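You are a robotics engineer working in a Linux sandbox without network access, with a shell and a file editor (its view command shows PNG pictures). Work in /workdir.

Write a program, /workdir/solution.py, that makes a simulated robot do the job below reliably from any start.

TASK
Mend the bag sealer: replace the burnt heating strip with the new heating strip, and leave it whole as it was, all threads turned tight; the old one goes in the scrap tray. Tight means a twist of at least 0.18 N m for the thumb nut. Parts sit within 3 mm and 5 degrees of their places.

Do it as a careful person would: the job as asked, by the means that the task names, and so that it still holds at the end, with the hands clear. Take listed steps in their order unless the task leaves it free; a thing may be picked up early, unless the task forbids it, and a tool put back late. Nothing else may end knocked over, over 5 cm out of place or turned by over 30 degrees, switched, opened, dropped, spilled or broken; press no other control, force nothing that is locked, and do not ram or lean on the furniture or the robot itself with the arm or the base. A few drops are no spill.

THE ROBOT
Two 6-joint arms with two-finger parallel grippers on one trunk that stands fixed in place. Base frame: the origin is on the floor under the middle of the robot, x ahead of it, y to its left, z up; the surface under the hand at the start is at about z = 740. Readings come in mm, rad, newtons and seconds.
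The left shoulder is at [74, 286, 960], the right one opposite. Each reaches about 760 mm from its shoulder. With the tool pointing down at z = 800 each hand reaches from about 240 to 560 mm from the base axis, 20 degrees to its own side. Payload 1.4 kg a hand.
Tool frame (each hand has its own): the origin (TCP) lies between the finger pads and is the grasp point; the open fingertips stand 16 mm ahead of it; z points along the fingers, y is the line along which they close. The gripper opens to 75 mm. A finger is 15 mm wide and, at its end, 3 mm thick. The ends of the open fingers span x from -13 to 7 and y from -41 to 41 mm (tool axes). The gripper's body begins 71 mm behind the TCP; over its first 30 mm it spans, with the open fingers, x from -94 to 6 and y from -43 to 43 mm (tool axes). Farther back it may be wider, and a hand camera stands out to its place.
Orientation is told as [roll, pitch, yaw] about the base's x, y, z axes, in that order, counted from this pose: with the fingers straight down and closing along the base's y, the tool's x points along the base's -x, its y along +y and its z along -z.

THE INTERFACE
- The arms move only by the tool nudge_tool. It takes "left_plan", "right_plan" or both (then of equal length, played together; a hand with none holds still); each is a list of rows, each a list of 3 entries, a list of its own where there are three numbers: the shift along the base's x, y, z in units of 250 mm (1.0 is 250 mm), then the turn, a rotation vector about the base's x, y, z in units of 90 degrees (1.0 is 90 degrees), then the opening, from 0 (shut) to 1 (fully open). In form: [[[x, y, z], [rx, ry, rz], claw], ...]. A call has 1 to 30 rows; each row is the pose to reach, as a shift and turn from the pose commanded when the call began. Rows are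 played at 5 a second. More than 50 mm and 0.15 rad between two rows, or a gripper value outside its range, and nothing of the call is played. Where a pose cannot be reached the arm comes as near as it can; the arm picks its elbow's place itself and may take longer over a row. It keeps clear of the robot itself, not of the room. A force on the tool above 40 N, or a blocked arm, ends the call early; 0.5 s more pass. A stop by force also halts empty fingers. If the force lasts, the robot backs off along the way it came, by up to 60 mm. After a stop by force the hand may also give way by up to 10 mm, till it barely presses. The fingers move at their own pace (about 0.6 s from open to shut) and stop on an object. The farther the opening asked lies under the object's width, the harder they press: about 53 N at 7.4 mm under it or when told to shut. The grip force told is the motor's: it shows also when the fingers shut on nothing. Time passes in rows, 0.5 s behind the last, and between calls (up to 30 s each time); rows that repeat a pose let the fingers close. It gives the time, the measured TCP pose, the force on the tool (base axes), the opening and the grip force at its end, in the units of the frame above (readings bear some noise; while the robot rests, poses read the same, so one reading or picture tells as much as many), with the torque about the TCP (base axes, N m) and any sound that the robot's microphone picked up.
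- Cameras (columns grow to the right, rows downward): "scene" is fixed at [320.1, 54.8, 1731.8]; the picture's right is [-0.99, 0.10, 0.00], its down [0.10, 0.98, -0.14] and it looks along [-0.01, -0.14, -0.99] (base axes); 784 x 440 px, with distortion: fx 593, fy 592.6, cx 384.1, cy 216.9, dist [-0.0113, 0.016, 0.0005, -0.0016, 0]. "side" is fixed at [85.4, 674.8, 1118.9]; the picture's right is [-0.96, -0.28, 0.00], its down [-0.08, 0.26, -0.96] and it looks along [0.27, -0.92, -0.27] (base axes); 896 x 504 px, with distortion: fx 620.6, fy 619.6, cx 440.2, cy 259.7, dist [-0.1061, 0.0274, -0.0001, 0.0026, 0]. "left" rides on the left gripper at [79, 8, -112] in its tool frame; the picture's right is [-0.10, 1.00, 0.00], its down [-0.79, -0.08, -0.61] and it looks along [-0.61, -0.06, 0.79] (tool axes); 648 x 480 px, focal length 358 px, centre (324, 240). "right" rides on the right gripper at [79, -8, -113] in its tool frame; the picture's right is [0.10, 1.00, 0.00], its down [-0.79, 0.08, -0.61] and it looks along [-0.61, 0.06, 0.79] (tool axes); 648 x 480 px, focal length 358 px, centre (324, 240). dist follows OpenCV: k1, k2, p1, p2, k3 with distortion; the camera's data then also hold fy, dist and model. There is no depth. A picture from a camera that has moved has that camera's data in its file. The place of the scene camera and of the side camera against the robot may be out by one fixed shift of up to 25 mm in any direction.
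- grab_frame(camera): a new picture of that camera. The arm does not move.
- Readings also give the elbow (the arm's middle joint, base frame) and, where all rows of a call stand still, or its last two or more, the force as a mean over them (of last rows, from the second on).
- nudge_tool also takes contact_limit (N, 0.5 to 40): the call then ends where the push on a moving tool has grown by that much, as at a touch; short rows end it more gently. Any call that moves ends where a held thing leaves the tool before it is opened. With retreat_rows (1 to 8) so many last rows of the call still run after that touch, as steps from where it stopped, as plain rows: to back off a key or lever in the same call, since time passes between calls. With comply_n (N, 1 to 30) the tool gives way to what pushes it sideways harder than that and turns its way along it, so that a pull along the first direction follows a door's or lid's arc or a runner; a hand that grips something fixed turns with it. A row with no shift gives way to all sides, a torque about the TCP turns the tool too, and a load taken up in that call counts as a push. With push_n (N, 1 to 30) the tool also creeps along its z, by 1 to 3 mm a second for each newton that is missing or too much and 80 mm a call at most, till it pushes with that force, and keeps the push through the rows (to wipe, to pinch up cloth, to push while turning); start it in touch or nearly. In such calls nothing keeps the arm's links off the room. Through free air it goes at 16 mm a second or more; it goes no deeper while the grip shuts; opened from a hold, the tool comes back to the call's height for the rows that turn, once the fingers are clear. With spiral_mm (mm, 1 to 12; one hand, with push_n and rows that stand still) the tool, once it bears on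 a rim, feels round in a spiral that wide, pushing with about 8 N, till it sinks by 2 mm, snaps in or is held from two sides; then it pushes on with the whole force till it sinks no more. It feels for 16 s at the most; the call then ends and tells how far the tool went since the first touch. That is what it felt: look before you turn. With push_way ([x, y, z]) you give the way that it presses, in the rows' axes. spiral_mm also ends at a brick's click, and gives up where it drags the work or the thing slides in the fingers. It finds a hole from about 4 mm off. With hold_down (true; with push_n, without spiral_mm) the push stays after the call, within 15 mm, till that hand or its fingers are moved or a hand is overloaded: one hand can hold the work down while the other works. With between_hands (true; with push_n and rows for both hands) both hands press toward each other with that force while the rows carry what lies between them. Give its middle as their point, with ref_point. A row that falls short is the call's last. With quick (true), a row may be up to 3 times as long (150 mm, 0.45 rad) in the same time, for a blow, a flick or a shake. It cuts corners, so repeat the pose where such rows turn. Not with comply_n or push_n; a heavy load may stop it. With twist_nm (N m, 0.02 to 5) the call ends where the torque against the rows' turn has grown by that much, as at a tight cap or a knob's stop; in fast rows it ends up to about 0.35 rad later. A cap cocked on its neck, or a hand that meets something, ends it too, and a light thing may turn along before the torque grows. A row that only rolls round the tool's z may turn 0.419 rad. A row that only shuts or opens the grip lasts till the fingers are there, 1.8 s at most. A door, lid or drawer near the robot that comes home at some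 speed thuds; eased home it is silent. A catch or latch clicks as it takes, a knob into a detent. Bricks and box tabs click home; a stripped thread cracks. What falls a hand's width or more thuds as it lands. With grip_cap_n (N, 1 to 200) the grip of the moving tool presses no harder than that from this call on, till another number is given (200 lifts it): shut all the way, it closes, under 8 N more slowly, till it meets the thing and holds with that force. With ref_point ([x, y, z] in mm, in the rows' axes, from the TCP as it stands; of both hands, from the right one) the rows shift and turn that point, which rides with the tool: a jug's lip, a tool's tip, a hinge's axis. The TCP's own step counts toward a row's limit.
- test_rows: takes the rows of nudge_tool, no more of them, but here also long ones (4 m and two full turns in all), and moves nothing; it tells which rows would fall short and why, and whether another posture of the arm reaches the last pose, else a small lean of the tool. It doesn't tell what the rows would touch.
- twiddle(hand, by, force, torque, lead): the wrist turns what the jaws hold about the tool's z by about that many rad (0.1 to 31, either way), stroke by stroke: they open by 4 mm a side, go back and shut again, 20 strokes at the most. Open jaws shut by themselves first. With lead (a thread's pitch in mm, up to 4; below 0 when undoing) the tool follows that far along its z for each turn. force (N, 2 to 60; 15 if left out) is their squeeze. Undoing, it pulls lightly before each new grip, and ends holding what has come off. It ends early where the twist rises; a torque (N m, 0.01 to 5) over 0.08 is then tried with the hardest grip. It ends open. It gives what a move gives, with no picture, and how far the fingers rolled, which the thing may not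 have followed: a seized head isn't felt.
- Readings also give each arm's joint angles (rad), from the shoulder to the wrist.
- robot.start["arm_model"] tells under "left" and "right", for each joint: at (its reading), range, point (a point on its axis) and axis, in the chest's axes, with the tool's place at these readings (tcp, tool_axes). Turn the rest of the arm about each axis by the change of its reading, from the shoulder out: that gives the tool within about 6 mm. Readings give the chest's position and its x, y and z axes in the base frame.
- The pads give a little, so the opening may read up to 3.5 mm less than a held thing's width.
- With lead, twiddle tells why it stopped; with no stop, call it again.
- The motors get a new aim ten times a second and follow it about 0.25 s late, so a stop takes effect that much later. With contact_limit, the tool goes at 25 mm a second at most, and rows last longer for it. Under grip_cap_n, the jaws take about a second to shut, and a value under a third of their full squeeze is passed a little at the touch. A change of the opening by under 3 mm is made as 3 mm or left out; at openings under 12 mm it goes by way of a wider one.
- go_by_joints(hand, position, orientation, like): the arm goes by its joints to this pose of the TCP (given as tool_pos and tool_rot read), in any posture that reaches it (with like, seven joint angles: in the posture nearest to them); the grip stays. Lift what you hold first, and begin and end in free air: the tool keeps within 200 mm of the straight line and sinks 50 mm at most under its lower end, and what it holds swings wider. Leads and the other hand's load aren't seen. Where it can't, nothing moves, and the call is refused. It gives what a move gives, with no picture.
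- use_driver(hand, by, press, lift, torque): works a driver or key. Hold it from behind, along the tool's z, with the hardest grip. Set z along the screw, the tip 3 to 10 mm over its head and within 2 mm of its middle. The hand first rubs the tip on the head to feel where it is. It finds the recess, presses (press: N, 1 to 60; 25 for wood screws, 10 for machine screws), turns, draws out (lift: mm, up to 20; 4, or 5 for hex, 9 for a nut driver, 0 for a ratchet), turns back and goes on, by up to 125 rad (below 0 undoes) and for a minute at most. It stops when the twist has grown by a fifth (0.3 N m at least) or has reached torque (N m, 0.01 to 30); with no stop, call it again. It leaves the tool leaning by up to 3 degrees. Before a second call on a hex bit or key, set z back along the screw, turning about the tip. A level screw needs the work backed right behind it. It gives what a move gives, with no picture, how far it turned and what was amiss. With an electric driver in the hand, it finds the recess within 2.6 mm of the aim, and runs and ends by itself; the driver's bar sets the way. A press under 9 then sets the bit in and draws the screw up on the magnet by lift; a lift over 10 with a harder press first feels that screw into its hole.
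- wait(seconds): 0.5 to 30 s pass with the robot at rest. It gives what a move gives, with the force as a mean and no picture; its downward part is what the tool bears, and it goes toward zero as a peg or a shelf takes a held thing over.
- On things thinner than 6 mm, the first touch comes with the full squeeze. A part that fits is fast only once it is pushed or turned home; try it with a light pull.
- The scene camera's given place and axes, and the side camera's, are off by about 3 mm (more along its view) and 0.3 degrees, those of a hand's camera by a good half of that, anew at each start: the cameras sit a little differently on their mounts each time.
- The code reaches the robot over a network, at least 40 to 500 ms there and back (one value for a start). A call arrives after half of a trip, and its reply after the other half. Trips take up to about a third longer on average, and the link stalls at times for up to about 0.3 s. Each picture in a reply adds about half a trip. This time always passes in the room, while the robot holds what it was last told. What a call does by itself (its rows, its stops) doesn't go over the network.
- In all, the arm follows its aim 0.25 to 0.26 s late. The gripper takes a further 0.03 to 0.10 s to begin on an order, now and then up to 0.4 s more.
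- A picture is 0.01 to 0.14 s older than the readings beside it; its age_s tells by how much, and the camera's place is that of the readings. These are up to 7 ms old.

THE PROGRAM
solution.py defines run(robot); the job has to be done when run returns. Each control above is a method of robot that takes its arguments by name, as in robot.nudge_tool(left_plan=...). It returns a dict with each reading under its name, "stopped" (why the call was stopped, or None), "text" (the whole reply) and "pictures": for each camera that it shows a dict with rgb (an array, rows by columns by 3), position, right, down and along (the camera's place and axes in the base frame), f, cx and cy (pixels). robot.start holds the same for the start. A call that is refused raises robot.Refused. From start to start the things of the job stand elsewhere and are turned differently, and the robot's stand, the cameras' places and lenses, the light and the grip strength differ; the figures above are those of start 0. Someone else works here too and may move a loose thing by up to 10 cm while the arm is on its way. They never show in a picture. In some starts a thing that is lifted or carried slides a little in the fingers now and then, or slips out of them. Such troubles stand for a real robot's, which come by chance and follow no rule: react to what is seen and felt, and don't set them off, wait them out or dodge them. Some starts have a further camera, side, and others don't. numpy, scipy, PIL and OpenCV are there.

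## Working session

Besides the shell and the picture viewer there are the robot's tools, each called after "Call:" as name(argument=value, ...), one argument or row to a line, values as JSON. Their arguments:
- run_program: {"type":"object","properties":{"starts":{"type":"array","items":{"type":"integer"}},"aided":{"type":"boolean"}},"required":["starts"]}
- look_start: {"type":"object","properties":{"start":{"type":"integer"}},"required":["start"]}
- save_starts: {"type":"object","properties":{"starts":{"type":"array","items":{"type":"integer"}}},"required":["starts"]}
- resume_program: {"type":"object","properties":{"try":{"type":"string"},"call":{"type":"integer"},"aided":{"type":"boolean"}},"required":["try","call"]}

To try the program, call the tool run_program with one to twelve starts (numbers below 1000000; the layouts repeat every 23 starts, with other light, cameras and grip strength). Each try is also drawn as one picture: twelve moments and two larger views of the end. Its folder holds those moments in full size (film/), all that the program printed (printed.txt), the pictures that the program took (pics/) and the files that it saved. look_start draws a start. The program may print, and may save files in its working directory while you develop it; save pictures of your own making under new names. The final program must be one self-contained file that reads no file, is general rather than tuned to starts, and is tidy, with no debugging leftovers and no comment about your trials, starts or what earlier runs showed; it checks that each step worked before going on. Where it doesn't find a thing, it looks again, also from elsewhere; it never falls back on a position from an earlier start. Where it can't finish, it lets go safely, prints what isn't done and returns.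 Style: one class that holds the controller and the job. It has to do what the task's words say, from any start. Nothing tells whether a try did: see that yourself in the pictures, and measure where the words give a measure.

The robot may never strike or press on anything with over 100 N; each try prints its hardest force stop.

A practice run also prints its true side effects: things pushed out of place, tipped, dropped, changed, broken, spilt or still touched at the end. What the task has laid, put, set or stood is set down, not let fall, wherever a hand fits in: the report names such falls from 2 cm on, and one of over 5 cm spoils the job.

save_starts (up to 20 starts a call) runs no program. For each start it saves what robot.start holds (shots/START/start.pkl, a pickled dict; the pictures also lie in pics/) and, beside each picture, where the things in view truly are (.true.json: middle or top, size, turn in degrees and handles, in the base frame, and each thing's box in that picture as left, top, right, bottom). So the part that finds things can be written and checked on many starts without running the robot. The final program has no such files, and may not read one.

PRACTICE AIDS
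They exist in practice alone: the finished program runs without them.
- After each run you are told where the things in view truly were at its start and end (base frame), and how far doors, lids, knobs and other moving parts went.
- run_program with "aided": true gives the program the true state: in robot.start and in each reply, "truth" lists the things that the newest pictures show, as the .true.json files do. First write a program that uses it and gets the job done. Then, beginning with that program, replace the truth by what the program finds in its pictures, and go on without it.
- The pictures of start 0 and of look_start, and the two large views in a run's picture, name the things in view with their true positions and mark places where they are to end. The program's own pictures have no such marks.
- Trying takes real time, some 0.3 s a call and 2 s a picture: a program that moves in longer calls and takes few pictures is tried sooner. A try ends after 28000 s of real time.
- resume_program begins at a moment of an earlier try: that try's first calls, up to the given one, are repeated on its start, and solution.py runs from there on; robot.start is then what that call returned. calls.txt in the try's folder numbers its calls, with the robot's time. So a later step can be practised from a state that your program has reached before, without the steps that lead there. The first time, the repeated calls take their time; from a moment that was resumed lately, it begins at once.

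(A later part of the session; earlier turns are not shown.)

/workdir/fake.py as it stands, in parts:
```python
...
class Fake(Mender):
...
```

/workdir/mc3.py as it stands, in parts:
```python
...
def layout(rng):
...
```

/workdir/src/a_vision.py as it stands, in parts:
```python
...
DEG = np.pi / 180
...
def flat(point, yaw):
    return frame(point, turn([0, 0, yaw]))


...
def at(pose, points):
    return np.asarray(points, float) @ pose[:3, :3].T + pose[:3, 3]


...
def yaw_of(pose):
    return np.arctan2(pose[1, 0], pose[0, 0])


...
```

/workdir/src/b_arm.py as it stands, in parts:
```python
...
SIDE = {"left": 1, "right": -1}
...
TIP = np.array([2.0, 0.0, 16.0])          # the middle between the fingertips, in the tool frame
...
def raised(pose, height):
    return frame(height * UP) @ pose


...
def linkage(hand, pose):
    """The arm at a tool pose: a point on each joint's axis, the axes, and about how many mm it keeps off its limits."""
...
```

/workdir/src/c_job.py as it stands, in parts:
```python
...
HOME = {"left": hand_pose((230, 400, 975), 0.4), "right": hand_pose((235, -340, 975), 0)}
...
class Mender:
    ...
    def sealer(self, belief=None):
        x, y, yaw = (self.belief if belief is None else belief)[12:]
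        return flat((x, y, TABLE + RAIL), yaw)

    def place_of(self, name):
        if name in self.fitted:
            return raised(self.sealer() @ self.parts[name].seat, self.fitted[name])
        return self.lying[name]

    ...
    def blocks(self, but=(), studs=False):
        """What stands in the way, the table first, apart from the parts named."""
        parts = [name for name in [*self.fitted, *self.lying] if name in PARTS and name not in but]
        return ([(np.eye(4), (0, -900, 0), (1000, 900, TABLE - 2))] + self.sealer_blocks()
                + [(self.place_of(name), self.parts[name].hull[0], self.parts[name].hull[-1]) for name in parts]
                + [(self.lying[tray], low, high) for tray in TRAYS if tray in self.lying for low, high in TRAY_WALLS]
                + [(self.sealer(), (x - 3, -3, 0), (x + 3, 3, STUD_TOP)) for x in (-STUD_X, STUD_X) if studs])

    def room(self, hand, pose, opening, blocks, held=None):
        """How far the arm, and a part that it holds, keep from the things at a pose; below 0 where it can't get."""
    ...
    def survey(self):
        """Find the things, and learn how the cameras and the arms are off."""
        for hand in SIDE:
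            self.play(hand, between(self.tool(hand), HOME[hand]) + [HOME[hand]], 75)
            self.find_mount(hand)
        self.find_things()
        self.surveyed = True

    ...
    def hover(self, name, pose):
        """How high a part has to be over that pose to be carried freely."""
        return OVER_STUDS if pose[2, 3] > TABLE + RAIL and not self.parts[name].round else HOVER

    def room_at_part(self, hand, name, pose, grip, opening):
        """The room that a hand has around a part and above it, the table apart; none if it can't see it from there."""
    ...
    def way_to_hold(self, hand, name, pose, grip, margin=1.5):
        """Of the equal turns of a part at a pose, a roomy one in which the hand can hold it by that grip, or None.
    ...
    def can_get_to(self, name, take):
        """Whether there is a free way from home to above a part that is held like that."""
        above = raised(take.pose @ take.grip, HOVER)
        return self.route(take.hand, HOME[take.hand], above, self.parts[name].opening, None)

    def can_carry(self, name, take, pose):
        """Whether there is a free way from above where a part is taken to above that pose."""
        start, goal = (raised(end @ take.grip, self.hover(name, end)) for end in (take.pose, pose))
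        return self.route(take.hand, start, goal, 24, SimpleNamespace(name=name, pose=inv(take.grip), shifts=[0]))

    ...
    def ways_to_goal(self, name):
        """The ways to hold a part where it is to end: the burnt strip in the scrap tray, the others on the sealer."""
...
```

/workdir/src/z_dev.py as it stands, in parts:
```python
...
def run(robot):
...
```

```bash
cd /workdir && cat > t41.py <<'EOF'
import sys
from mc3 import *
for seed in map(int,sys.argv[1:]):
    rng=np.random.default_rng(seed); m=Fake(seed%23); m.T=layout(rng); m.survey()
    print('==',seed,m.belief[12:14].round(),round(m.belief[14]/DEG))
    for name in ('new','cover'):
        ends=m.ways_to_goal(name)
        print(name,'ends',[(e.hand,[g is e.grip for g in m.parts[name].grips].index(True),round(m.room_at_part(e.hand,name,e.pose,e.grip,m.parts[name].opening),1)) for e in ends])
        for hand in SIDE:
          for gi,g in enumerate(m.parts[name].grips):
            for k in (0,1):
                p=m.sealer()@m.parts[name].seat@flat((0,0,0),np.pi*k)
                r=m.room_at_part(hand,name,p,g,m.parts[name].opening)
                if r>-15: print('   ',hand,gi,k,round(r,1),'ease',round(linkage(hand,p@g)[2]),round(linkage(hand,raised(p@g,m.hover(name,p)))[2]))
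        if name=='new':
          for e in ends:
            pose=m.way_to_hold(e.hand,name,m.place_of(name),e.grip)
            take=SimpleNamespace(hand=e.hand,grip=e.grip,pose=pose)
            print('  take',e.hand,pose is not None, pose is not None and (bool(m.can_get_to(name,take)),bool(m.can_carry(name,take,e.pose))))
EOF
python3 t41.py 15 24 1014 1023 12 18
```

```text
== 15 [505. -23.] 82
new ends []
    left 1 1 -10.9 ease -11 -24
    left 3 1 -7.4 ease 4 -7
    left 4 1 4.2 ease 18 6
    left 5 1 4.3 ease 12 1
    left 7 1 3.9 ease 32 20
    left 9 1 3.4 ease 51 40
    left 11 1 3.1 ease 67 55
    left 13 1 2.7 ease 82 71
    left 15 1 3.9 ease 47 34
    left 17 1 3.5 ease 68 55
    left 19 1 3.1 ease 89 76
    left 21 1 2.8 ease 106 93
    left 23 1 2.4 ease 122 110
    left 27 0 -1.6 ease -2 -12
    left 29 1 -0.8 ease -1 -12
    left 31 0 -7.3 ease -7 -7
    left 32 1 -6.8 ease -7 -17
    left 33 0 -8.5 ease -9 -9
    left 34 0 -3.7 ease -4 -36
    left 36 0 4.9 ease 11 1
    right 0 0 -10.4 ease 2 -10
    right 1 0 0.1 ease 27 14
    right 6 0 4.3 ease 37 25
    right 8 0 3.9 ease 54 42
    right 10 0 3.4 ease 71 59
    right 12 0 3.1 ease 84 72
    right 14 0 2.7 ease 97 85
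    right 17 0 -7.2 ease -7 -47
    right 28 0 4.6 ease 13 1
    right 29 0 -3.8 ease 40 28
    right 31 0 -12.4 ease -12 -23
    right 33 0 -7.8 ease 3 -8
cover ends []
    left 1 1 -11.1 ease -11 -24
    left 3 1 -7.7 ease 4 -8
    left 4 1 5.2 ease 17 6
    left 5 1 4.7 ease 12 0
    left 7 1 4.0 ease 31 20
    left 9 1 3.2 ease 51 39
    left 11 1 2.7 ease 66 55
    left 13 1 2.1 ease 82 71
    left 15 1 4.3 ease 46 34
    left 17 1 3.6 ease 68 55
    left 19 1 2.9 ease 89 76
    left 21 1 2.3 ease 105 93
    left 23 1 1.8 ease 122 109
    left 27 0 -1.8 ease -2 -12
    left 29 1 -1.0 ease -1 -12
    left 31 0 -7.3 ease -7 -7
    left 32 1 -7.0 ease -7 -18
    left 33 0 -8.5 ease -9 -9
    left 34 0 -4.0 ease -4 -36
    left 36 0 5.9 ease 11 0
    right 0 0 -11.7 ease 2 -12
    right 1 0 0.9 ease 26 14
    right 6 0 4.7 ease 36 24
    right 8 0 4.0 ease 53 41
    right 10 0 3.2 ease 70 58
    right 12 0 2.7 ease 83 72
    right 14 0 2.1 ease 96 85
    right 17 0 -7.4 ease -7 -47
    right 28 0 5.6 ease 13 1
    right 29 0 -3.3 ease 40 28
    right 31 0 -12.6 ease -13 -23
    right 33 0 -8.1 ease 3 -8
== 24 [522. -48.] 85
new ends []
    left 3 1 -14.1 ease -14 -25
    left 4 1 -7.7 ease 3 -8
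    left 7 1 -7.1 ease 4 -7
    left 9 1 3.4 ease 22 12
    left 11 1 3.1 ease 37 26
    left 13 1 2.7 ease 52 41
    left 15 1 3.9 ease 27 15
    left 17 1 3.5 ease 47 35
    left 19 1 3.1 ease 67 56
    left 21 1 2.8 ease 83 72
    left 23 1 2.4 ease 99 87
    left 36 0 -5.9 ease -6 -19
    right 0 0 -2.1 ease -2 -36
    right 1 0 0.1 ease 18 6
    right 6 0 4.3 ease 35 23
    right 8 0 3.9 ease 54 42
    right 10 0 3.4 ease 72 60
    right 12 0 3.1 ease 87 75
    right 14 0 2.7 ease 101 90
    right 15 0 -4.3 ease -4 -41
    right 27 1 -10.7 ease -11 -11
    right 28 0 -5.1 ease 7 -5
    right 29 0 -3.8 ease 29 18
    right 31 0 -7.3 ease -7 -18
    right 33 0 -1.2 ease 10 -1
    right 34 1 -4.3 ease -4 -4
    right 36 1 0.2 ease 7 7
cover ends []
    left 3 1 -14.3 ease -14 -26
    left 4 1 -8.0 ease 3 -8
    left 7 1 -7.4 ease 3 -7
    left 9 1 3.2 ease 22 11
    left 11 1 2.7 ease 37 26
    left 13 1 2.1 ease 51 41
    left 15 1 4.3 ease 27 15
    left 17 1 3.6 ease 47 35
    left 19 1 2.9 ease 67 55
    left 21 1 2.3 ease 83 71
    left 23 1 1.8 ease 98 87
    left 36 0 -6.1 ease -6 -19
    right 0 0 -2.3 ease -2 -36
    right 1 0 0.9 ease 18 5
    right 6 0 4.7 ease 35 23
    right 8 0 4.0 ease 54 42
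    right 10 0 3.2 ease 72 60
    right 12 0 2.7 ease 87 75
    right 14 0 2.1 ease 101 89
    right 15 0 -4.6 ease -5 -42
    right 27 1 -10.7 ease -11 -11
    right 28 0 -5.4 ease 6 -5
    right 29 0 -3.3 ease 29 18
    right 31 0 -7.5 ease -8 -19
    right 33 0 -1.5 ease 10 -1
    right 34 1 -4.3 ease -4 -4
    right 36 1 0.8 ease 7 7
== 1014 [525. -63.] 94
new ends []
    left 3 1 -7.8 ease -8 -19
    left 4 1 4.2 ease 18 6
    left 7 1 -11.1 ease -11 -22
    left 9 1 -5.5 ease 5 -5
    left 11 1 3.1 ease 18 7
    left 13 1 2.7 ease 30 20
    left 15 1 3.9 ease 29 17
    left 17 1 3.5 ease 47 35
    left 19 1 3.1 ease 65 53
    left 21 1 2.8 ease 78 67
    left 23 1 2.4 ease 92 81
    right 0 0 -2.1 ease -2 -36
    right 1 0 -1.7 ease 10 -2
    right 2 1 -3.1 ease -3 -18
    right 5 1 -13.4 ease -13 -13
    right 6 0 4.3 ease 39 27
    right 7 1 -14.7 ease -15 -15
    right 8 0 3.9 ease 60 48
    right 10 0 3.4 ease 80 68
    right 12 0 3.1 ease 97 85
    right 13 1 -14.9 ease -15 -15
    right 14 0 2.7 ease 113 101
    right 25 1 -7.5 ease 4 -8
    right 26 0 -12.9 ease -13 -24
    right 27 1 4.9 ease 18 7
    right 28 0 -8.1 ease 4 -8
    right 29 0 -3.8 ease 18 7
    right 30 1 4.3 ease 14 14
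    right 31 0 -3.1 ease 8 -3
    right 32 1 3.9 ease 13 13
    right 33 0 3.9 ease 27 16
    right 34 1 5.0 ease 16 4
    right 36 1 0.2 ease 26 15
cover ends []
    left 3 1 -8.0 ease -8 -19
    left 4 1 5.2 ease 17 6
    left 7 1 -11.3 ease -11 -22
    left 9 1 -5.8 ease 5 -6
    left 11 1 2.7 ease 17 7
    left 13 1 2.1 ease 30 20
    left 15 1 4.3 ease 29 17
    left 17 1 3.6 ease 47 35
    left 19 1 2.9 ease 64 53
    left 21 1 2.3 ease 78 67
    left 23 1 1.8 ease 92 81
    right 0 0 -2.3 ease -2 -36
    right 1 0 -2.1 ease 10 -2
    right 2 1 -3.4 ease -3 -19
    right 5 1 -13.4 ease -13 -13
    right 6 0 4.7 ease 39 27
    right 7 1 -14.7 ease -15 -15
    right 8 0 4.0 ease 59 47
    right 10 0 3.2 ease 80 68
    right 12 0 2.7 ease 96 84
    right 13 1 -14.9 ease -15 -15
    right 14 0 2.1 ease 112 101
    right 25 1 -7.8 ease 4 -8
    right 26 0 -13.2 ease -13 -25
    right 27 1 5.9 ease 18 7
    right 28 0 -8.4 ease 3 -8
    right 29 0 -3.3 ease 18 7
    right 30 1 4.7 ease 14 14
    right 31 0 -3.5 ease 8 -3
    right 32 1 4.0 ease 13 13
    right 33 0 4.0 ease 27 16
    right 34 1 6.0 ease 15 4
    right 36 1 0.8 ease 26 15
== 1023 [522. -68.] 101
new ends []
    left 3 1 -8.9 ease 3 -9
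    left 4 1 4.2 ease 33 22
    left 9 1 -1.7 ease -2 -12
    left 11 1 -1.0 ease 9 -1
    left 13 1 2.7 ease 20 10
    left 15 1 3.9 ease 35 23
    left 17 1 3.5 ease 51 39
    left 19 1 3.1 ease 67 55
    left 21 1 2.8 ease 79 68
    left 23 1 2.4 ease 91 80
    left 29 1 -12.6 ease -13 -23
    right 0 0 -0.3 ease 0 -20
    right 1 0 -5.0 ease 7 -5
    right 2 0 -9.3 ease -9 -41
    right 2 1 -0.2 ease 0 -11
    right 5 1 4.3 ease 10 10
    right 6 0 4.3 ease 42 30
    right 7 1 3.9 ease 10 10
    right 8 0 3.9 ease 64 52
    right 9 1 3.4 ease 9 9
    right 10 0 3.4 ease 85 73
    right 11 1 3.1 ease 9 9
    right 12 0 3.1 ease 102 90
    right 13 1 2.7 ease 10 10
    right 14 0 2.7 ease 119 107
    right 25 1 -7.8 ease 4 -8
    right 26 0 -8.1 ease -8 -27
    right 26 1 -7.9 ease -8 -46
    right 27 1 4.9 ease 13 2
    right 28 0 -8.5 ease 3 -8
    right 29 0 -3.8 ease 13 1
    right 30 1 4.3 ease 39 34
    right 31 0 4.3 ease 20 8
    right 32 1 3.9 ease 38 38
    right 33 0 3.9 ease 40 29
    right 34 1 -1.4 ease 10 -1
    right 36 1 0.2 ease 15 5
cover ends []
    left 3 1 -9.2 ease 2 -9
    left 4 1 5.2 ease 33 21
    left 9 1 -1.9 ease -2 -12
    left 11 1 -1.3 ease 9 -1
    left 13 1 2.1 ease 20 10
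    left 15 1 4.3 ease 35 23
    left 17 1 3.6 ease 51 39
    left 19 1 2.9 ease 67 55
    left 21 1 2.3 ease 79 67
    left 23 1 1.8 ease 91 79
    left 29 1 -12.8 ease -13 -23
    right 0 0 -0.5 ease 0 -22
    right 1 0 -5.3 ease 7 -5
    right 2 0 -9.5 ease -9 -41
    right 2 1 -0.4 ease 0 -11
    right 5 1 4.7 ease 10 10
    right 6 0 4.7 ease 42 30
    right 7 1 4.0 ease 10 10
    right 8 0 4.0 ease 64 51
    right 9 1 3.2 ease 9 9
    right 10 0 3.2 ease 85 73
    right 11 1 2.7 ease 9 9
    right 12 0 2.7 ease 102 90
    right 13 1 2.1 ease 10 10
    right 14 0 2.1 ease 119 107
    right 25 1 -8.4 ease 3 -8
    right 26 0 -8.3 ease -8 -27
    right 26 1 -8.1 ease -8 -47
    right 27 1 5.9 ease 12 2
    right 28 0 -8.8 ease 3 -9
    right 29 0 -3.3 ease 12 1
    right 30 1 4.7 ease 39 34
    right 31 0 4.7 ease 20 8
    right 32 1 4.0 ease 38 38
    right 33 0 4.0 ease 40 28
    right 34 1 -1.7 ease 10 -2
    right 36 1 0.8 ease 15 4
== 12 [448.   7.] 74
new ends [('right', 0, np.float64(5.0)), ('left', 0, np.float64(5.0)), ('left', 1, np.float64(4.9)), ('left', 2, np.float64(4.9))]
    left 0 0 -5.4 ease -5 -5
    left 0 1 5.0 ease 32 20
    left 1 1 4.9 ease 43 30
    left 2 0 4.9 ease 5 5
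    left 2 1 4.9 ease 20 9
    left 3 1 4.6 ease 52 39
    left 4 1 4.2 ease 58 46
    left 5 1 4.3 ease 74 61
    left 6 0 -9.8 ease -10 -10
    left 7 1 3.9 ease 94 81
    left 8 0 -11.3 ease -11 -11
    left 9 1 3.4 ease 115 102
    left 10 0 -12.1 ease -12 -12
    left 11 1 3.1 ease 132 119
    left 12 0 -12.3 ease -12 -12
    left 13 1 2.7 ease 148 135
    left 14 0 -12.1 ease -12 -12
    left 15 1 3.9 ease 96 82
    left 17 1 3.5 ease 118 104
    left 19 1 3.1 ease 122 122
    left 21 1 2.8 ease 122 122
    left 23 1 2.4 ease 122 122
    left 25 0 5.0 ease 23 23
    left 25 1 -6.1 ease 5 -6
    left 26 0 4.9 ease 9 8
    left 26 1 4.9 ease 22 10
    left 27 0 4.9 ease 35 35
    left 28 0 -7.2 ease -7 -35
    left 28 1 4.6 ease 37 25
    left 29 1 4.2 ease 51 39
    left 30 0 -12.7 ease -13 -69
    left 30 1 4.3 ease 44 32
    left 31 0 4.3 ease 20 20
    left 32 1 3.9 ease 64 52
    left 33 0 3.9 ease 19 19
    left 34 0 5.0 ease 42 36
    left 35 0 4.9 ease 27 24
    left 35 1 -7.4 ease 4 -7
    left 36 0 4.9 ease 55 45
    right 0 0 5.0 ease 35 23
    right 1 0 0.1 ease 68 55
    right 6 0 4.3 ease 61 49
    right 8 0 3.9 ease 74 61
    right 10 0 3.4 ease 86 73
    right 12 0 3.1 ease 95 83
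    right 14 0 2.7 ease 104 92
    right 26 0 4.9 ease 13 1
    right 28 0 4.6 ease 49 36
    right 29 0 -3.8 ease 85 72
    right 31 0 -10.4 ease 1 -10
    right 33 0 3.9 ease 12 1
  take right True (True, True)
  take left True (True, True)
  take left True (True, True)
  take left True (True, True)
cover ends [('right', 0, np.float64(6.0)), ('left', 0, np.float64(6.0)), ('left', 1, np.float64(5.9)), ('left', 2, np.float64(5.9))]
    left 0 0 -5.4 ease -5 -5
    left 0 1 6.0 ease 32 20
    left 1 1 5.9 ease 43 30
    left 2 0 5.9 ease 5 5
    left 2 1 5.9 ease 19 9
    left 3 1 5.6 ease 52 39
    left 4 1 5.2 ease 58 45
    left 5 1 4.7 ease 73 60
    left 6 0 -9.8 ease -10 -10
    left 7 1 4.0 ease 94 81
    left 8 0 -11.3 ease -11 -11
    left 9 1 3.2 ease 115 102
    left 10 0 -12.1 ease -12 -12
    left 11 1 2.7 ease 132 118
    left 12 0 -12.3 ease -12 -12
    left 13 1 2.1 ease 148 135
    left 14 0 -12.1 ease -12 -12
    left 15 1 4.3 ease 96 82
    left 17 1 3.6 ease 118 103
    left 19 1 2.9 ease 122 122
    left 21 1 2.3 ease 122 122
    left 23 1 1.8 ease 122 122
    left 25 0 6.0 ease 23 23
    left 25 1 -6.4 ease 5 -6
    left 26 0 5.9 ease 9 8
    left 26 1 5.9 ease 22 10
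    left 27 0 5.9 ease 35 35
    left 28 0 -7.2 ease -7 -37
    left 28 1 5.6 ease 37 25
    left 29 1 5.2 ease 51 38
    left 30 0 -13.6 ease -14 -69
    left 30 1 4.7 ease 44 32
    left 31 0 4.7 ease 20 20
    left 32 1 4.0 ease 64 51
    left 33 0 4.0 ease 19 19
    left 34 0 6.0 ease 42 35
    left 35 0 5.9 ease 27 24
    left 35 1 -7.7 ease 4 -8
    left 36 0 5.9 ease 55 45
    right 0 0 6.0 ease 35 23
    right 1 0 0.9 ease 68 54
    right 6 0 4.7 ease 61 48
    right 8 0 4.0 ease 74 61
    right 10 0 3.2 ease 86 73
    right 12 0 2.7 ease 95 82
    right 14 0 2.1 ease 104 92
    right 26 0 5.9 ease 13 1
    right 28 0 5.6 ease 49 36
    right 29 0 -3.3 ease 85 72
    right 31 0 -10.7 ease 0 -11
    right 33 0 4.0 ease 11 0
== 18 [496. -30.] 65
new ends [('right', 0, np.float64(5.0))]
    left 5 1 4.3 ease 12 1
    left 6 0 -0.6 ease -1 -12
    left 7 1 3.9 ease 34 22
    left 8 0 3.9 ease 21 10
    left 9 1 3.4 ease 55 44
    left 10 0 3.4 ease 23 23
    left 11 1 3.1 ease 73 61
    left 12 0 3.1 ease 24 24
    left 13 1 2.7 ease 90 79
    left 14 0 2.7 ease 24 24
    left 15 1 3.9 ease 20 8
    left 17 1 3.5 ease 43 31
    left 18 0 -12.4 ease -12 -23
    left 19 1 3.1 ease 66 53
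    left 20 0 -8.7 ease -9 -9
    left 21 1 2.8 ease 83 71
    left 22 0 -9.5 ease -10 -10
    left 23 1 2.4 ease 91 89
    left 24 0 -10.0 ease -10 -10
    left 30 1 -6.1 ease -6 -17
    left 31 0 4.3 ease 15 3
    left 32 1 3.9 ease 15 4
    left 33 0 3.9 ease 37 25
    right 0 0 5.0 ease 18 7
    right 1 0 0.1 ease 52 39
    right 5 0 -10.3 ease -10 -56
    right 6 0 4.3 ease 43 31
    right 8 0 3.9 ease 54 42
    right 10 0 3.4 ease 65 53
    right 12 0 3.1 ease 74 62
    right 14 0 2.7 ease 82 71
    right 26 0 -4.9 ease -5 -16
    right 28 0 4.6 ease 32 20
    right 29 0 -3.8 ease 69 57
    right 33 0 -9.3 ease -9 -20
  take right True (True, True)
cover ends [('right', 0, np.float64(6.0))]
    left 5 1 4.7 ease 12 0
    left 6 0 -0.8 ease -1 -12
    left 7 1 4.0 ease 33 22
    left 8 0 4.0 ease 21 9
    left 9 1 3.2 ease 55 44
    left 10 0 3.2 ease 23 23
    left 11 1 2.7 ease 73 61
    left 12 0 2.7 ease 24 24
    left 13 1 2.1 ease 90 78
    left 14 0 2.1 ease 24 24
    left 15 1 4.3 ease 20 8
    left 17 1 3.6 ease 43 31
    left 18 0 -12.6 ease -13 -24
    left 19 1 2.9 ease 65 53
    left 20 0 -8.7 ease -9 -9
    left 21 1 2.3 ease 83 71
    left 22 0 -9.5 ease -10 -10
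    left 23 1 1.8 ease 91 89
    left 24 0 -10.0 ease -10 -10
    left 30 1 -6.3 ease -6 -17
    left 31 0 4.7 ease 15 3
    left 32 1 4.0 ease 15 4
    left 33 0 4.0 ease 37 25
    right 0 0 6.0 ease 18 6
    right 1 0 0.9 ease 52 39
    right 5 0 -11.3 ease -11 -57
    right 6 0 4.7 ease 42 30
    right 8 0 4.0 ease 54 42
    right 10 0 3.2 ease 65 53
    right 12 0 2.7 ease 74 62
    right 14 0 2.1 ease 82 71
    right 26 0 -5.1 ease -5 -17
    right 28 0 5.6 ease 32 20
    right 29 0 -3.3 ease 69 57
    right 33 0 -9.6 ease -10 -20
```

```bash
cd /workdir && sed -n 1,45p src/c_job.py; sed -n '/    def sight/,$p' src/c_job.py
```

```text
# ---------------------------------------------------------------- the job

def part(title, pattern, model, half, depth, seat, catch, grips):
    """What is known of a part.

    half: half its length and width; depth: its height; seat: its place on the sealer;
    catch: how high over its seat it is when a stud begins to enter it.
    """
    is_round, radius = half[0] == half[1], max(half[1], depth / 2)
    xs = np.linspace(radius - half[0], half[0] - radius, 1 if radius == half[0] else 12)
    return SimpleNamespace(
        title=title, model=model, pattern=pattern, round=is_round, half=half, depth=depth, seat=frame(seat),
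        catch=catch, grips=grips, opening=37 if half[1] > 12 else min(2 * half[1] + 11, 32),
        hole=np.array([0 if is_round else -STUD_X, 0, -depth / 2]),
        balls=np.array([(x, 0, -depth / 2, radius) for x in xs]),
        hull=box((-half[0], half[0]), (-half[1], half[1]), (-depth, 0)))


def bar_grips(depth):
    """Ways to hold a bar, the best first. Only level ones near its hole at -x can set it on the studs."""
    ways = [(lean, 0) for lean in (0, 10, -10, 20, 30)]
    ways += [(lean, side * tilt) for lean in (0, 20) for tilt in (10, 15, 20, 24, 28) for side in (1, -1)]
    return [hand_pose((x, 0, 2 - depth + 0.12 * abs(tilt)), 0, lean, tilt)
            for x, some in ((35 - STUD_X, ways), (0, ways[:9]), (45, ways[:3])) for lean, tilt in some]


def attitudes(thing, material, colour):
    """The ways in which a part may lie, each described like a part: upright, on its side and on its back."""
    (a, b), c = thing.half, thing.depth / 2
    side, back = ((c, b), drum(0, a, (-c, c))[:, ::-1]), ((a, b), drum(0, a, (-c, c)))
    if not thing.round:
        side, back = ((a, c), box((-a, a), (-c, c), (-b, b))), ((a, b), box((-a, a), (-b, b), (-c, c)))
    ways = [thing]
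    for half, corners in (side, back):
        depth = np.ptp(corners[:, 2])
        grips = [hand_pose((0, 0, -depth / 2), 0, lean) @ frame((0, 0, 4)) for lean in (-10, 25, -30, 40, 10)]
        pattern, model = slab(material, *half, 10, thing.pattern.cell), contour_model(corners - depth / 2 * UP, colour)
        ways.append(part(thing.title, pattern, model, half, depth, (0, 0, 0), 0,
                         grips if thing.round else bar_grips(min(depth, 14))))
    return ways


def hinged(hole, tilt, yaw):
    def sight(self, goal):
        """Look at the held part and the sealer together. Returns the goal on the sealer as the hand has it."""
        thing, view = self.parts[self.held.name], self.look(self.held.hand)
        if not self.see_held(view):
            self.held.shifts = [0] if thing.round else [-80, 30]    # it needs room for wherever it may have slid
            raise Setback(f"the {thing.title} sits askew in the fingers")
        seat = self.see_sealer(view) @ thing.seat
        yaw = yaw_of(goal) + (0 if thing.round else wrap(2 * (yaw_of(seat) - yaw_of(goal))) / 2)
        return level(seat @ flat((0, 0, 0), yaw - yaw_of(seat)), thing.hole)

    def held_off(self, goal):
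        """From the held part to a goal: the shift of its near hole, and the turn."""
        pose, hole = self.tool(self.held.hand) @ self.held.pose, self.parts[self.held.name].hole
        return at(goal, hole) - at(pose, hole), wrap(yaw_of(goal) - yaw_of(pose))

    def over(self, goal, height, tilt=0.0, yaw=0.0):
        """The held part's pose with its near hole that high over a goal, and its far end lifted and turned."""
        return raised(goal, height) @ hinged(self.parts[self.held.name].hole, tilt, yaw)

    def carry(self, poses, **options):
        """Take the held part through poses."""
        hand, poses = self.held.hand, [pose @ inv(self.held.pose) for pose in poses]
        return self.play(hand, between(self.aim(hand), poses[0], 3.0) + poses[1:] + poses[-1:], **options)

    def onto_stud(self, goal, tilt):
        """Bring the held part's near hole down over its stud. Returns the goal, seen anew.

        The aim is corrected on the way down, as the joints' friction then stays the same. A part that
        bears on the stud sticks there, so after a miss it is lifted and aimed a little aside.
        """
        thing = self.parts[self.held.name]
        look = (lambda pose: pose) if thing.round else self.sight
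        for attempt in range(18):
            aside = frame(0.75 * np.sqrt(max(0, attempt - 1)) * turn([0, 0, 2.4 * attempt])[:, 0])
            for height in (13, 9, 6, 3)[bool(attempt):]:
                self.carry([aside @ self.over(goal, thing.catch + height, tilt)])
                goal = look(goal) if height == 9 else goal
            if np.linalg.norm(self.held_off(aside @ goal)[0][:2]) < 1.3 or attempt % 3 == 2:
                self.carry([aside @ self.over(goal, thing.catch - 7, tilt)], touching=True)
                if -self.held_off(goal)[0][2] < thing.catch - 1:
                    self.carry([self.over(goal, thing.catch - SINK, tilt)], touching=True)
                    goal = look(goal)
                    off = self.held_off(goal)[0]
                    if -off[2] < thing.catch - (2.5 if thing.round else 5.5) and np.linalg.norm(off[:2]) < 4:
                        return goal
            self.carry([self.over(goal, thing.catch + 18, tilt)], touching=True)
            goal = self.sight(goal) if thing.round else goal
        raise Setback(f"the {thing.title} doesn't go onto its stud")

    def onto_studs(self, goal):
        """Set the held bar on the studs: the near hole first, then, once it is in line, the far one.

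        Returns the goal, seen anew.
        """
        tilt, height, trim = 5 * DEG, self.parts[self.held.name].catch - SINK, 0.0
        goal = self.onto_stud(self.sight(goal), tilt)
        for _ in range(6):
            astray = self.held_off(goal)[1]
            if abs(astray) < 0.2 * DEG:
                break
            trim += 0.8 * astray
            self.carry([self.over(goal, height, tilt, trim)], touching=True)
            goal = self.sight(goal)
        lowering = [self.over(goal, height, each, trim) for each in np.linspace(tilt, 0.5 * DEG, 6)]
        feeling = [self.over(goal, height, (0.5 - 2.5 * k) * DEG, (2 - k) * DEG * np.sin(3 * np.pi * k))
                   for k in np.linspace(0, 1, 19)[1:]]
        self.carry(lowering + feeling, touching=True)
        self.carry([self.over(goal, -3, -0.5 * DEG)], touching=True)
        return self.sight(goal)

    def is_seated(self, seat, pose):
        """Whether both holes of a bar at that pose are down on the studs."""
        holes = box((-STUD_X, STUD_X), (0,), (0,))
        off = at(inv(seat) @ pose, holes) - holes
        return abs(off[:, :2]).max() < 4 and off[:, 2].max() < 5

    def check_seat(self, name, pose):
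        """From its far end, see that a bar lies flat at that pose, in doubt from a second side too."""
        thing = self.parts[name]
        for swing in (0, 30):
            view = self.look_at("front" if pose[:3, 0] @ self.sealer()[:3, 0] > 0 else "rear", swing=swing)
            seat = aligned(self.see_sealer(view) @ thing.seat, pose)
            guesses = [seat @ hinged(thing.hole, tilt, 0) for tilt in (0, thing.catch / 2 / STUD_X)]
            found = max((locate(view, thing.model, guess, (1, 1, 1, 0.5, 2, 3), thing.hole, 2, 4) for guess in guesses),
                        key=lambda found: found.share)
            if found.share > 0.55 and self.is_seated(seat, found.pose):
                return
            if found.share > 0.8:
                break
        del self.fitted[name]
        self.lying[name], self.stray = found.pose, name
        raise Setback(f"the {thing.title} isn't down on both studs")

    def install(self, name):
        """Put a bar onto the studs."""
        end = self.fetch(name, self.ways_to_goal(name))
        for _ in range(3):
            self.travel(end.hand, raised(end.pose, OVER_STUDS) @ inv(self.held.pose))
            goal = self.onto_studs(end.pose)
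            if self.is_seated(goal, self.tool(end.hand) @ self.held.pose):
                self.fitted[name] = 0.0
                self.let_go(end.hand, self.parts[name].opening)
                return self.check_seat(name, goal)
            self.rise(end.hand, OVER_STUDS, 4.0)
        raise Setback(f"the {self.parts[name].title} doesn't go down on both studs")
```

```bash
cd /workdir && cat > t42.py <<'EOF'
import sys, traceback
from mc3 import *
class D(Fake):
    def route(self,hand,start,goal,opening,held):
        r=Fake.route(self,hand,start,goal,opening,held)
        if not r and sys._getframe(1).f_code.co_name=='travel':
            b=self.blocks([held.name] if held else [],True)
            print('noway',hand,[f.name for f in traceback.extract_stack()[-7:-2]],'start',at(start,TIP).round(),round(yaw_of(start)/DEG),'goal',at(goal,TIP).round(),round(yaw_of(goal)/DEG),'rooms',[round(self.room(hand,p,opening,b,held),1) for p in (start,goal)],'ease',[round(linkage(hand,p)[2]) for p in (start,goal)],held and held.name,opening)
        return r
for seed in map(int,sys.argv[1:]):
    rng=np.random.default_rng(seed); m=D(seed%23); m.T=layout(rng); m.run(); print(m.notes)
EOF
python3 t42.py 12 18 2>&1 | cut -c1-300; sed -n '/    def look_at/,/    def spot_sealer/p' src/c_job.py
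```

```text
noway right ['run', 'scrap', 'fetch', 'approach', 'travel'] start [224. 117. 769.] -91 goal [ 235. -340.  975.] 180 rooms [np.float64(19.1), np.float64(-23.4)] ease [27, 17] None 32.0
Setback: no free way for the right hand.
noway right ['<module>', 'run', 'regroup', 'find_things', 'go_home'] start [224. 117. 797.] -91 goal [ 235. -340.  975.] 180 rooms [np.float64(44.7), np.float64(-23.4)] ease [23, 17] None 42.0
Setback: no free way for the right hand.
noway right ['<module>', 'run', 'regroup', 'find_things', 'go_home'] start [224. 117. 825.] -91 goal [ 235. -340.  975.] 180 rooms [np.float64(71.0), np.float64(-23.4)] ease [16, 17] None 52.0
Setback: no free way for the right hand.
noway right ['<module>', 'run', 'regroup', 'find_things', 'go_home'] start [224. 117. 853.] -91 goal [ 235. -340.  975.] 180 rooms [np.float64(98.5), np.float64(-23.4)] ease [9, 17] None 62.0
Setback: no free way for the right hand.
noway right ['<module>', 'run', 'regroup', 'find_things', 'go_home'] start [224. 117. 881.] -91 goal [ 235. -340.  975.] 180 rooms [np.float64(-0.7), np.float64(-23.4)] ease [-1, 17] None 72.0
Setback: no free way for the right hand.
noway right ['<module>', 'run', 'regroup', 'find_things', 'go_home'] start [224. 117. 881.] -91 goal [ 235. -340.  975.] 180 rooms [np.float64(-0.7), np.float64(-23.4)] ease [-1, 17] None 72.0
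Setback: no free way for the right hand.
noway right ['<module>', 'run', 'regroup', 'find_things', 'go_home'] start [224. 117. 881.] -91 goal [ 235. -340.  975.] 180 rooms [np.float64(-0.7), np.float64(-23.4)] ease [-1, 17] None 72.0
Setback: no free way for the right hand.
noway right ['<module>', 'run', 'regroup', 'find_things', 'go_home'] start [224. 117. 881.] -91 goal [ 235. -340.  975.] 180 rooms [np.float64(-0.7), np.float64(-23.4)] ease [-1, 17] None 72.0
Setback: no free way for the right hand.
noway right ['<module>', 'run', 'give_up', 'go_home'] start [224. 117. 881.] -91 goal [ 235. -340.  975.] 180 rooms [np.float64(-0.7), np.float64(-23.4)] ease [-1, 17] None 72.0
Not done: lay the burnt strip in the scrap tray; fit the new strip; fit the strip cover; screw the front nut on; screw the rear nut on.
['->(360,340)', '->(285,70)', 'cover:r0', '->(225,190)']
noway right ['run', 'scrap', 'fetch', 'approach', 'travel'] start [373. -16. 769.] -130 goal [ 235. -340.  975.] 180 rooms [np.float64(21.2), np.float64(-15.4)] ease [50, 17] None 25.0
Setback: no free way for the right hand.
noway right ['<module>', 'run', 'regroup', 'find_things', 'go_home'] start [373. -16. 797.] -130 goal [ 235. -340.  975.] 180 rooms [np.float64(40.9), np.float64(-17.5)] ease [45, 17] None 35.0
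Setback: no free way for the right hand.
noway right ['<module>', 'run', 'regroup', 'find_things', 'go_home'] start [373. -16. 825.] -130 goal [ 235. -340.  975.] 180 rooms [np.float64(52.0), np.float64(-19.6)] ease [39, 17] None 45.0
Setback: no free way for the right hand.
noway right ['<module>', 'run', 'regroup', 'find_things', 'go_home'] start [373. -16. 853.] -130 goal [ 235. -340.  975.] 180 rooms [np.float64(61.5), np.float64(-21.7)] ease [31, 17] None 55.0
Setback: no free way for the right hand.
noway right ['<module>', 'run', 'regroup', 'find_things', 'go_home'] start [373. -16. 881.] -130 goal [ 235. -340.  975.] 180 rooms [np.float64(79.9), np.float64(-23.8)] ease [21, 17] None 65.0
Setback: no free way for the right hand.
noway right ['<module>', 'run', 'regroup', 'find_things', 'go_home'] start [373. -16. 881.] -130 goal [ 235. -340.  975.] 180 rooms [np.float64(79.9), np.float64(-23.8)] ease [21, 17] None 65.0
Setback: no free way for the right hand.
noway right ['<module>', 'run', 'regroup', 'find_things', 'go_home'] start [373. -16. 881.] -130 goal [ 235. -340.  975.] 180 rooms [np.float64(79.9), np.float64(-23.8)] ease [21, 17] None 65.0
Setback: no free way for the right hand.
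noway right ['<module>', 'run', 'regroup', 'find_things', 'go_home'] start [373. -16. 881.] -130 goal [ 235. -340.  975.] 180 rooms [np.float64(79.9), np.float64(-23.8)] ease [21, 17] None 65.0
Setback: no free way for the right hand.
noway right ['<module>', 'run', 'give_up', 'go_home'] start [373. -16. 881.] -130 goal [ 235. -340.  975.] 180 rooms [np.float64(79.9), np.float64(-23.8)] ease [21, 17] None 65.0
Not done: lay the burnt strip in the scrap tray; fit the new strip; fit the strip cover; screw the front nut on; screw the rear nut on.
['->(360,55)', '->(285,-65)', 'cover:r0', '->(330,130)', 'old:r0', '->(420,40)']
    def look_at(self, end, height=45, swing=0, inward=0):
        """A view of the sealer's front or rear end, by the hand on that side."""
        hand, nut = "left" if end == "front" else "right", at(self.sealer(), self.parts[end].seat[:3, 3])
        yaw = np.arctan2(nut[1] - 300 * SIDE[hand], nut[0] - 60)
        for back in range(inward, 200, 10):
            way = hand_pose(nut + height * UP - back * turn([0, 0, yaw])[:, 0], yaw - swing * DEG * SIDE[hand], 15)
            if self.room(hand, way, 75, self.blocks()) > 15:
                self.travel(hand, way, 75)
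                return self.look(hand)
        raise Setback(f"the sealer's {end} end is out of reach")

    def go_home(self):
        """Take the hands out of the way; one that holds a bar is turned till that has room."""
        for hand, home in HOME.items():
            if np.linalg.norm(self.off(hand, home)) > 30:
                ways = [stepped(home, np.r_[0, 0, 0, yaw * UP]) for yaw in (0, 0.6, -0.6, 1.2, -1.2)]
                room = partial(self.room, hand, opening=30, blocks=self.sealer_blocks(), held=self.held_by(hand))
                self.travel(hand, max(ways, key=lambda way: min(room(way), 25)) if self.held_by(hand) else home,
                            alone=False)

    def look_down(self):
        """The scene camera's view, with the arms and what they hold marked as hidden."""
        view = make_view(self.robot.grab_frame(camera="scene")["pictures"]["scene"])
        view.pose = self.correction @ view.pose
        for hand in SIDE:
            balls = arm_balls(hand, self.tool(hand), 75)
            view.blind |= shade(view, [ball[:3] + box(*[(-ball[3], ball[3])] * 3) for ball in balls])
        if self.held:
            view.blind |= shade(view, [at(self.tool(self.held.hand) @ self.held.pose, self.parts[self.held.name].hull)])
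        return view

    def other_views(self, moving):
        """Further views of the table: the scene camera's again and, if they may move, the hands' from above it."""
        yield self.look_down()
        for hand in SIDE if moving else ():
            for x, y in ((270, 420), (290, 250), (290, 80), (430, 250), (430, 80), (400, -80)):
                station = hand_pose((x, y * SIDE[hand], 930), np.arctan2((y - 300) * SIDE[hand], x - 60), 20)
                if self.room(hand, station, 75, self.blocks()) > 25:
                    self.travel(hand, station, 75)
                    yield self.look(hand)

    def spot_sealer(self, view, shown=0.0):
```

```bash
cd /workdir && sed -n '/    def sealer_blocks/,/    def blocks/p' src/c_job.py; sed -n 84,106p src/c_job.py; grep -n "HOME" src/*.py; cat > t43.py <<'EOF'
from fake import *
for s in range(23):
    m=Fake(s); m.survey(); print(s,m.belief[12:14].round(),round(m.belief[14]/DEG),[round(m.room(h,HOME[h],75,m.blocks())) for h in SIDE], round(np.hypot(*(m.belief[12:14]-(60,-300)))))
EOF
python3 t43.py
```

```text
    def sealer_blocks(self):
        sealer = self.sealer()
        return [(sealer, (-188, -43, -RAIL), (132, 43, -2)), (sealer, (-110, 0, -65), (60, 54, -25)),
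                (sealer, (-194, -32, 0), (-152, 32, 50)),
                (sealer @ frame((-172, 0, 37), turn([0, 40 * DEG, 0])), (-340, -26, -24), (0, 26, 26))]

    def blocks(self, but=(), studs=False):
HOME = {"left": hand_pose((230, 400, 975), 0.4), "right": hand_pose((235, -340, 975), 0)}
HOVER, OVER_STUDS = 28.0, 42.0
BACK = frame((0, 0, -50))    # a tool pose drawn back from what it holds
SINK = 12.0                  # how far a hole is sent down over the top of its stud
TIGHT = 0.33                 # N m; well over the twist asked, since friction blurs the reading
WORK_AREA = (375, -50), (245, 590)    # its middle, and half its depth and width
TRAYS = ("spares", "scrap")
TRAY_WALLS = ([((-160, y - 2, -4), (160, y + 2, 12)) for y in (-53, 53)]
              + [((x - 2, -55, -4), (x + 2, 55, 12)) for x in (-158, 158)])
SCRAP_SPOTS = ((0, 0, 0), (0, 20, 0), (0, -20, 0), (0, 0, 10), (0, 0, -10),    # x, y and degrees in the tray
               (20, 20, 0), (20, -20, 0), (-20, 20, 0), (-20, -20, 0))


class Setback(Exception):
    """A step went wrong and can be tried again."""


TROUBLES = Setback, ValueError, cv2.error    # the last two come of a picture that gives nothing to work on


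class Mender:
    """The controller and the job."""

src/c_job.py:84:HOME = {"left": hand_pose((230, 400, 975), 0.4), "right": hand_pose((235, -340, 975), 0)}
src/c_job.py:289:        if alone and np.linalg.norm(self.off(other, HOME[other])) > 30:
src/c_job.py:290:            self.travel(other, HOME[other], alone=False)
src/c_job.py:424:        for hand, home in HOME.items():
src/c_job.py:593:            self.play(hand, between(self.tool(hand), HOME[hand]) + [HOME[hand]], 75)
src/c_job.py:680:        return self.route(take.hand, HOME[take.hand], above, self.parts[name].opening, None)
0 [480. -98.] 83 [238, 92] 466
1 [476. -46.] 81 [224, 62] 487
2 [449. -51.] 92 [238, 103] 462
3 [475. -94.] 82 [238, 81] 463
4 [450. -20.] 83 [224, 44] 480
5 [449. -16.] 91 [222, 93] 482
6 [471. -94.] 76 [238, 45] 460
7 [ 456. -170.] 67 [238, 57] 417
8 [462. -34.] 105 [225, 189] 482
9 [ 443. -106.] 81 [238, 55] 429
10 [ 488. -151.] 93 [238, 164] 453
11 [438. -85.] 111 [238, 194] 435
12 [434. -68.] 76 [238, 7] 440
13 [472. -81.] 100 [238, 172] 467
14 [516. -98.] 70 [221, 50] 499
15 [ 423. -140.] 81 [238, 64] 397
16 [437. -98.] 111 [238, 192] 428
17 [445.   6.] 96 [232, 120] 492
18 [ 451. -196.] 98 [238, 167] 405
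19 [ 469. -201.] 80 [238, 121] 421
20 [ 536. -160.] 88 [238, 187] 496
21 [487. -71.] 98 [238, 176] 485
22 [482. -34.] 90 [225, 121] 499
```

```bash
cd /workdir && sed -n '/    def spot_sealer/,/    def hover/p' src/c_job.py; sed -n '/    def __init__/,/    def sealer_blocks/p' src/c_job.py
```

```text
    def spot_sealer(self, view, shown=0.0):
        """The sealer's pose in a view of the table that shows at least that share of it, or None."""
        yaws = np.arange(0, 360, 4) * DEG
        for place in search(view, PATTERNS["sealer"], TABLE + RAIL, (450, -100), (200, 280), yaws):
            found = locate(view, self.sealer_edges(), place, (10, 10, 12, 0.3, 0.3, 3), span=10, swing=3)
            if found.share > 0.4 and found.visible > shown:
                return found.pose
        return None

    def spot_tray(self, view, name):
        """A tray's pose in a view of the table, or None."""
        places = search(view, PATTERNS[name], TABLE + 12, (370, 0), (230, 420), np.arange(0, 180, 2) * DEG)
        return raised(places[0], -8) if places else None

    def tray_moved(self, name):
        """Whether a tray's colour shows beside the place where it was."""
        tray = self.lying[name]
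        places, maps, seen = top_view(self.look_down(), TABLE + 10, tray[:2, 3], 300, 5)
        beyond = (abs(at(inv(tray), places)[..., :2]) - (160, 55)).max(-1)
        return (maps[PATTERNS[name].zones[0][0]] * seen)[(beyond > 12) & (beyond < 110)].sum() * 5 ** 2 > 1000

    def floor_at(self, point):
        """The height of what a loose part lies on there."""
        trays = [self.lying[name] for name in TRAYS if name in self.lying]
        return TABLE + 4 * any(np.all(abs(at(inv(tray), point)[:2]) < (160, 55)) for tray in trays)

    def rest(self, name, pose):
        """How a loose part comes to lie at about that pose, on whatever is under it."""
        thing = self.parts[name]
        xs = np.linspace(-1, 1, 61) * (1 if thing.round else thing.half[0])
        points = at(pose, np.outer(xs, (1, 0, 0)))
        tops = np.full(len(xs), self.floor_at(pose[:3, 3]))
        for block, low, high in self.blocks([name]):
            local = at(inv(block), points)[:, :2]
            under = np.all((local > low[:2]) & (local < high[:2]), axis=1) & (block[2, 2] > 0.99)
            tops[under] = np.maximum(tops[under], block[2, 3] + high[2])
        slope = 0 if thing.round else min(np.linspace(-0.6, 0.6, 121), key=lambda slope: (tops - slope * xs).max())
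        foot = *pose[:2, 3], (tops - slope * xs).max()
        return sloped(foot, yaw_of(pose), np.arctan(slope)) @ frame(thing.depth * UP)

    def spot_part(self, view, name):
        """What may be a loose part in a view of the table; of like ones, that nearest to where it was scores best.

        One that has fallen may also lean on the sealer or lie on it, and needn't be upright.
        """
        fallen, attitude = name == self.stray, self.parts[name]
        others = [at(self.place_of(other), thing.hull) for other, thing in self.parts.items()
                  if other in self.lying or other in self.fitted and thing.round] + self.searched * fallen
        body = [at(pose, box(*zip(low, high))) for pose, low, high in self.sealer_blocks()]
        matches = []
        for thing, height in product(ATTITUDES[name], (2, RAIL / 2, RAIL + 5)) if fallen else [(attitude, 2)]:
            self.parts[name] = thing
            hidden = shade(view, others + body[0 if height == 2 else 2:], 0)
            open_view = SimpleNamespace(**{**vars(view), "blind": view.blind | hidden})
            for place in search(open_view, thing.pattern, TABLE + height + thing.depth, *WORK_AREA,
                                [0] if thing.round else np.arange(0, 180, max(2, 200 // thing.half[0])) * DEG):
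                guess = self.rest(name, place)
                if abs(guess[2, 3] - place[2, 3]) < 25:
                    found = locate(open_view, thing.model, guess, (5, 5, 0.5, 0.1, 0.1, 2),
                                   span=6, swing=0 if thing.round else 2)
                    share = found.share * min(1, 2.5 * found.visible)
                    distance = np.linalg.norm((found.pose - self.last.get(name, found.pose))[:2, 3])
                    if share > (0.6 if thing.round else 0.35):
                        matches.append(SimpleNamespace(
                            thing=thing, pose=found.pose, sure=share > 0.55 and (fallen or distance < 140),
                            score=share + 0.3 * (thing is PARTS[name]) - 0.12 * np.log(10 + distance)))
        self.parts[name] = attitude
        return matches

    def find_part(self, name):
        """Find a loose part. A weak match, or one far from where it lay, counts only once all views are tried."""
        if name in self.lying:
            self.last[name] = self.lying.pop(name)
        matches = []
        for view in chain(self.overviews, self.other_views(True)):
            matches += self.spot_part(view, name)
            if any(match.sure for match in matches):
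                break
        if not matches:
            self.searched = []
            raise Setback(f"the {self.parts[name].title} isn't to be seen")
        best = max(matches, key=lambda match: (match.sure, match.score))
        self.parts[name], self.lying[name] = best.thing, aligned(best.pose, self.last.get(name, best.pose))

    def find_tray(self, name):
        self.lying[name] = self.seek(f"{name} tray", lambda view: self.spot_tray(view, name))

    def seek(self, title, spot, moving=True):
        """A thing's pose, from the first view in which that function spots it."""
        for view in chain(self.overviews, self.other_views(moving)):
            pose = spot(view)
            if pose is not None:
                return pose
        raise Setback(f"the {title} isn't to be seen")

    def look_over(self):
        """With both hands out of the way, take each camera's view of the table. Returns the sealer's pose there."""
        self.go_home()
        self.overviews = [self.look_down()] + [self.look(hand) for hand in SIDE]
        return self.seek("sealer", self.spot_sealer, False)

    def follow_sealer(self, seen):
        """Take over the sealer's pose as seen from above, if it differs from the one last worked out."""
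        ends = box((-STUD_X, STUD_X), (0,), (0,))
        if self.anchor is None or abs(at(seen, ends) - at(self.anchor, ends))[:, :2].max() > 6:
            self.anchor, self.belief[12:] = None, (*seen[:2, 3], yaw_of(seen))
            self.doubt[12:, 12:] += np.diag([25, 25, DEG]) ** 2

    def find_sealer(self):
        """Find the sealer, and by it the scene camera's place.

        At first, and after it has moved, close looks at both its ends tell how the arms are off.
        """
        seen = self.look_over()
        self.follow_sealer(seen)
        if self.anchor is None:
            for end in NUTS:
                self.see_sealer(self.look_at(end, 70, 15 * (self.tries % 3), 30 + 10 * (self.tries % 4)), 60)
                self.see_sealer(self.look_at(end, 45, 35 - 10 * (self.tries % 4)), 32)
            seen = self.look_over()
        self.anchor = self.sealer()
        change = self.anchor @ inv(level(seen, (0, 0, 0)))
        self.correction, self.overviews[0].pose = change @ self.correction, change @ self.overviews[0].pose

    def find_things(self):
        """Find the sealer, the trays and the loose parts anew."""
        self.find_sealer()
        for name in TRAYS:
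            self.find_tray(name)
        for name in sorted(PARTS.keys() - self.fitted.keys(), key=lambda name: (name == self.stray, name)):
            if not (name == "old" and self.buried):
                self.find_part(name)
        if self.stray in NUTS:    # it may have fallen back onto its stud
            seat = self.sealer() @ self.parts[self.stray].seat
            if np.linalg.norm((self.lying[self.stray] - seat)[:3, 3]) < 9:
                del self.lying[self.stray]
                self.fitted[self.stray], self.stray = THREAD, None

    def survey(self):
        """Find the things, and learn how the cameras and the arms are off."""
        for hand in SIDE:
            self.play(hand, between(self.tool(hand), HOME[hand]) + [HOME[hand]], 75)
            self.find_mount(hand)
        self.find_things()
        self.surveyed = True

    # ------------------------------------------------------------ planning

    def hover(self, name, pose):
    def __init__(self, robot):
        self.robot, self.state = robot, robot.start
        self.opening = dict(left=75.0, right=75.0)
        self.sent = {hand: self.reading(hand) for hand in SIDE}    # the reading that the last command stands for
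        self.camera = {hand: inv(self.reading(hand)) @ make_view(robot.start["pictures"][hand]).pose for hand in SIDE}
        self.mount = {hand: np.zeros(3) for hand in SIDE}    # how far each hand's camera sits from its given place
        self.correction = np.eye(4)                          # from the scene camera's given place to its true one
        self.anchor = None                                   # the sealer's pose when that was last worked out
        # Each arm's joint offsets, then the sealer's x, y and yaw, with their covariance.
        self.belief = np.zeros(15)
        self.doubt = np.diag(np.r_[np.tile([1.2, 1.5, 1.8, 2.5, 1.5, 3.0], 2) * DEG, 0, 0, 0] ** 2)
        self.parts = dict(PARTS)                             # each part in its present attitude
        self.lying = {}                                      # poses of the trays and of the loose parts
        self.fitted = {"old": 0.0, "cover": 0.0, "rear": 0.0, "front": 0.0}    # each one's height over its seat
        self.tight = set()                                   # the nuts that have been put back and tightened
        self.held = None
        self.stray = None                                    # a part that has slipped and lies where it fell
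        self.buried = False                                  # whether the burnt strip may lie under the loose cover
        self.last = {}                                       # where each loose part was last seen or held
        self.searched = []                                   # where a close look didn't find the fallen part
        self.reserved = {}                                   # spots kept free for bars that are still on the sealer
        self.overviews = []
        self.surveyed = False
        self.tries = 0                                       # how often the present step has gone wrong

    # ------------------------------------------------------------ where the hands and the things are

    def reading(self, hand):
        axes = Rotation.from_euler("xyz", self.state[f"{hand}_tool_rot"]).as_matrix() @ DOWN
        return frame(self.state[f"{hand}_tool_pos"], axes)

    def bent(self, hand, reading, belief=None):
        first = 0 if hand == "left" else 6
        return bend(hand, reading, (self.belief if belief is None else belief)[first:first + 6])

    def tool(self, hand):
        reading = self.reading(hand)
        return self.bent(hand, reading) @ reading

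    def aim(self, hand):
        return self.bent(hand, self.sent[hand]) @ self.sent[hand]

    def as_read(self, hand, pose):
        return inv(self.bent(hand, inv(self.bent(hand, pose)) @ pose)) @ pose

    def sealer(self, belief=None):
        x, y, yaw = (self.belief if belief is None else belief)[12:]
        return flat((x, y, TABLE + RAIL), yaw)

    def place_of(self, name):
        if name in self.fitted:
            return raised(self.sealer() @ self.parts[name].seat, self.fitted[name])
        return self.lying[name]

    def sealer_blocks(self):
```

```bash
cd /workdir && ls shots/12/ shots/12/pics
```

```text
shots/12/:
pics
start.pkl

shots/12/pics:
000_left.json
000_left.png
000_left.true.json
000_right.json
000_right.png
000_right.true.json
000_scene.json
000_scene.png
000_scene.true.json
000_side.json
000_side.png
000_side.true.json
```

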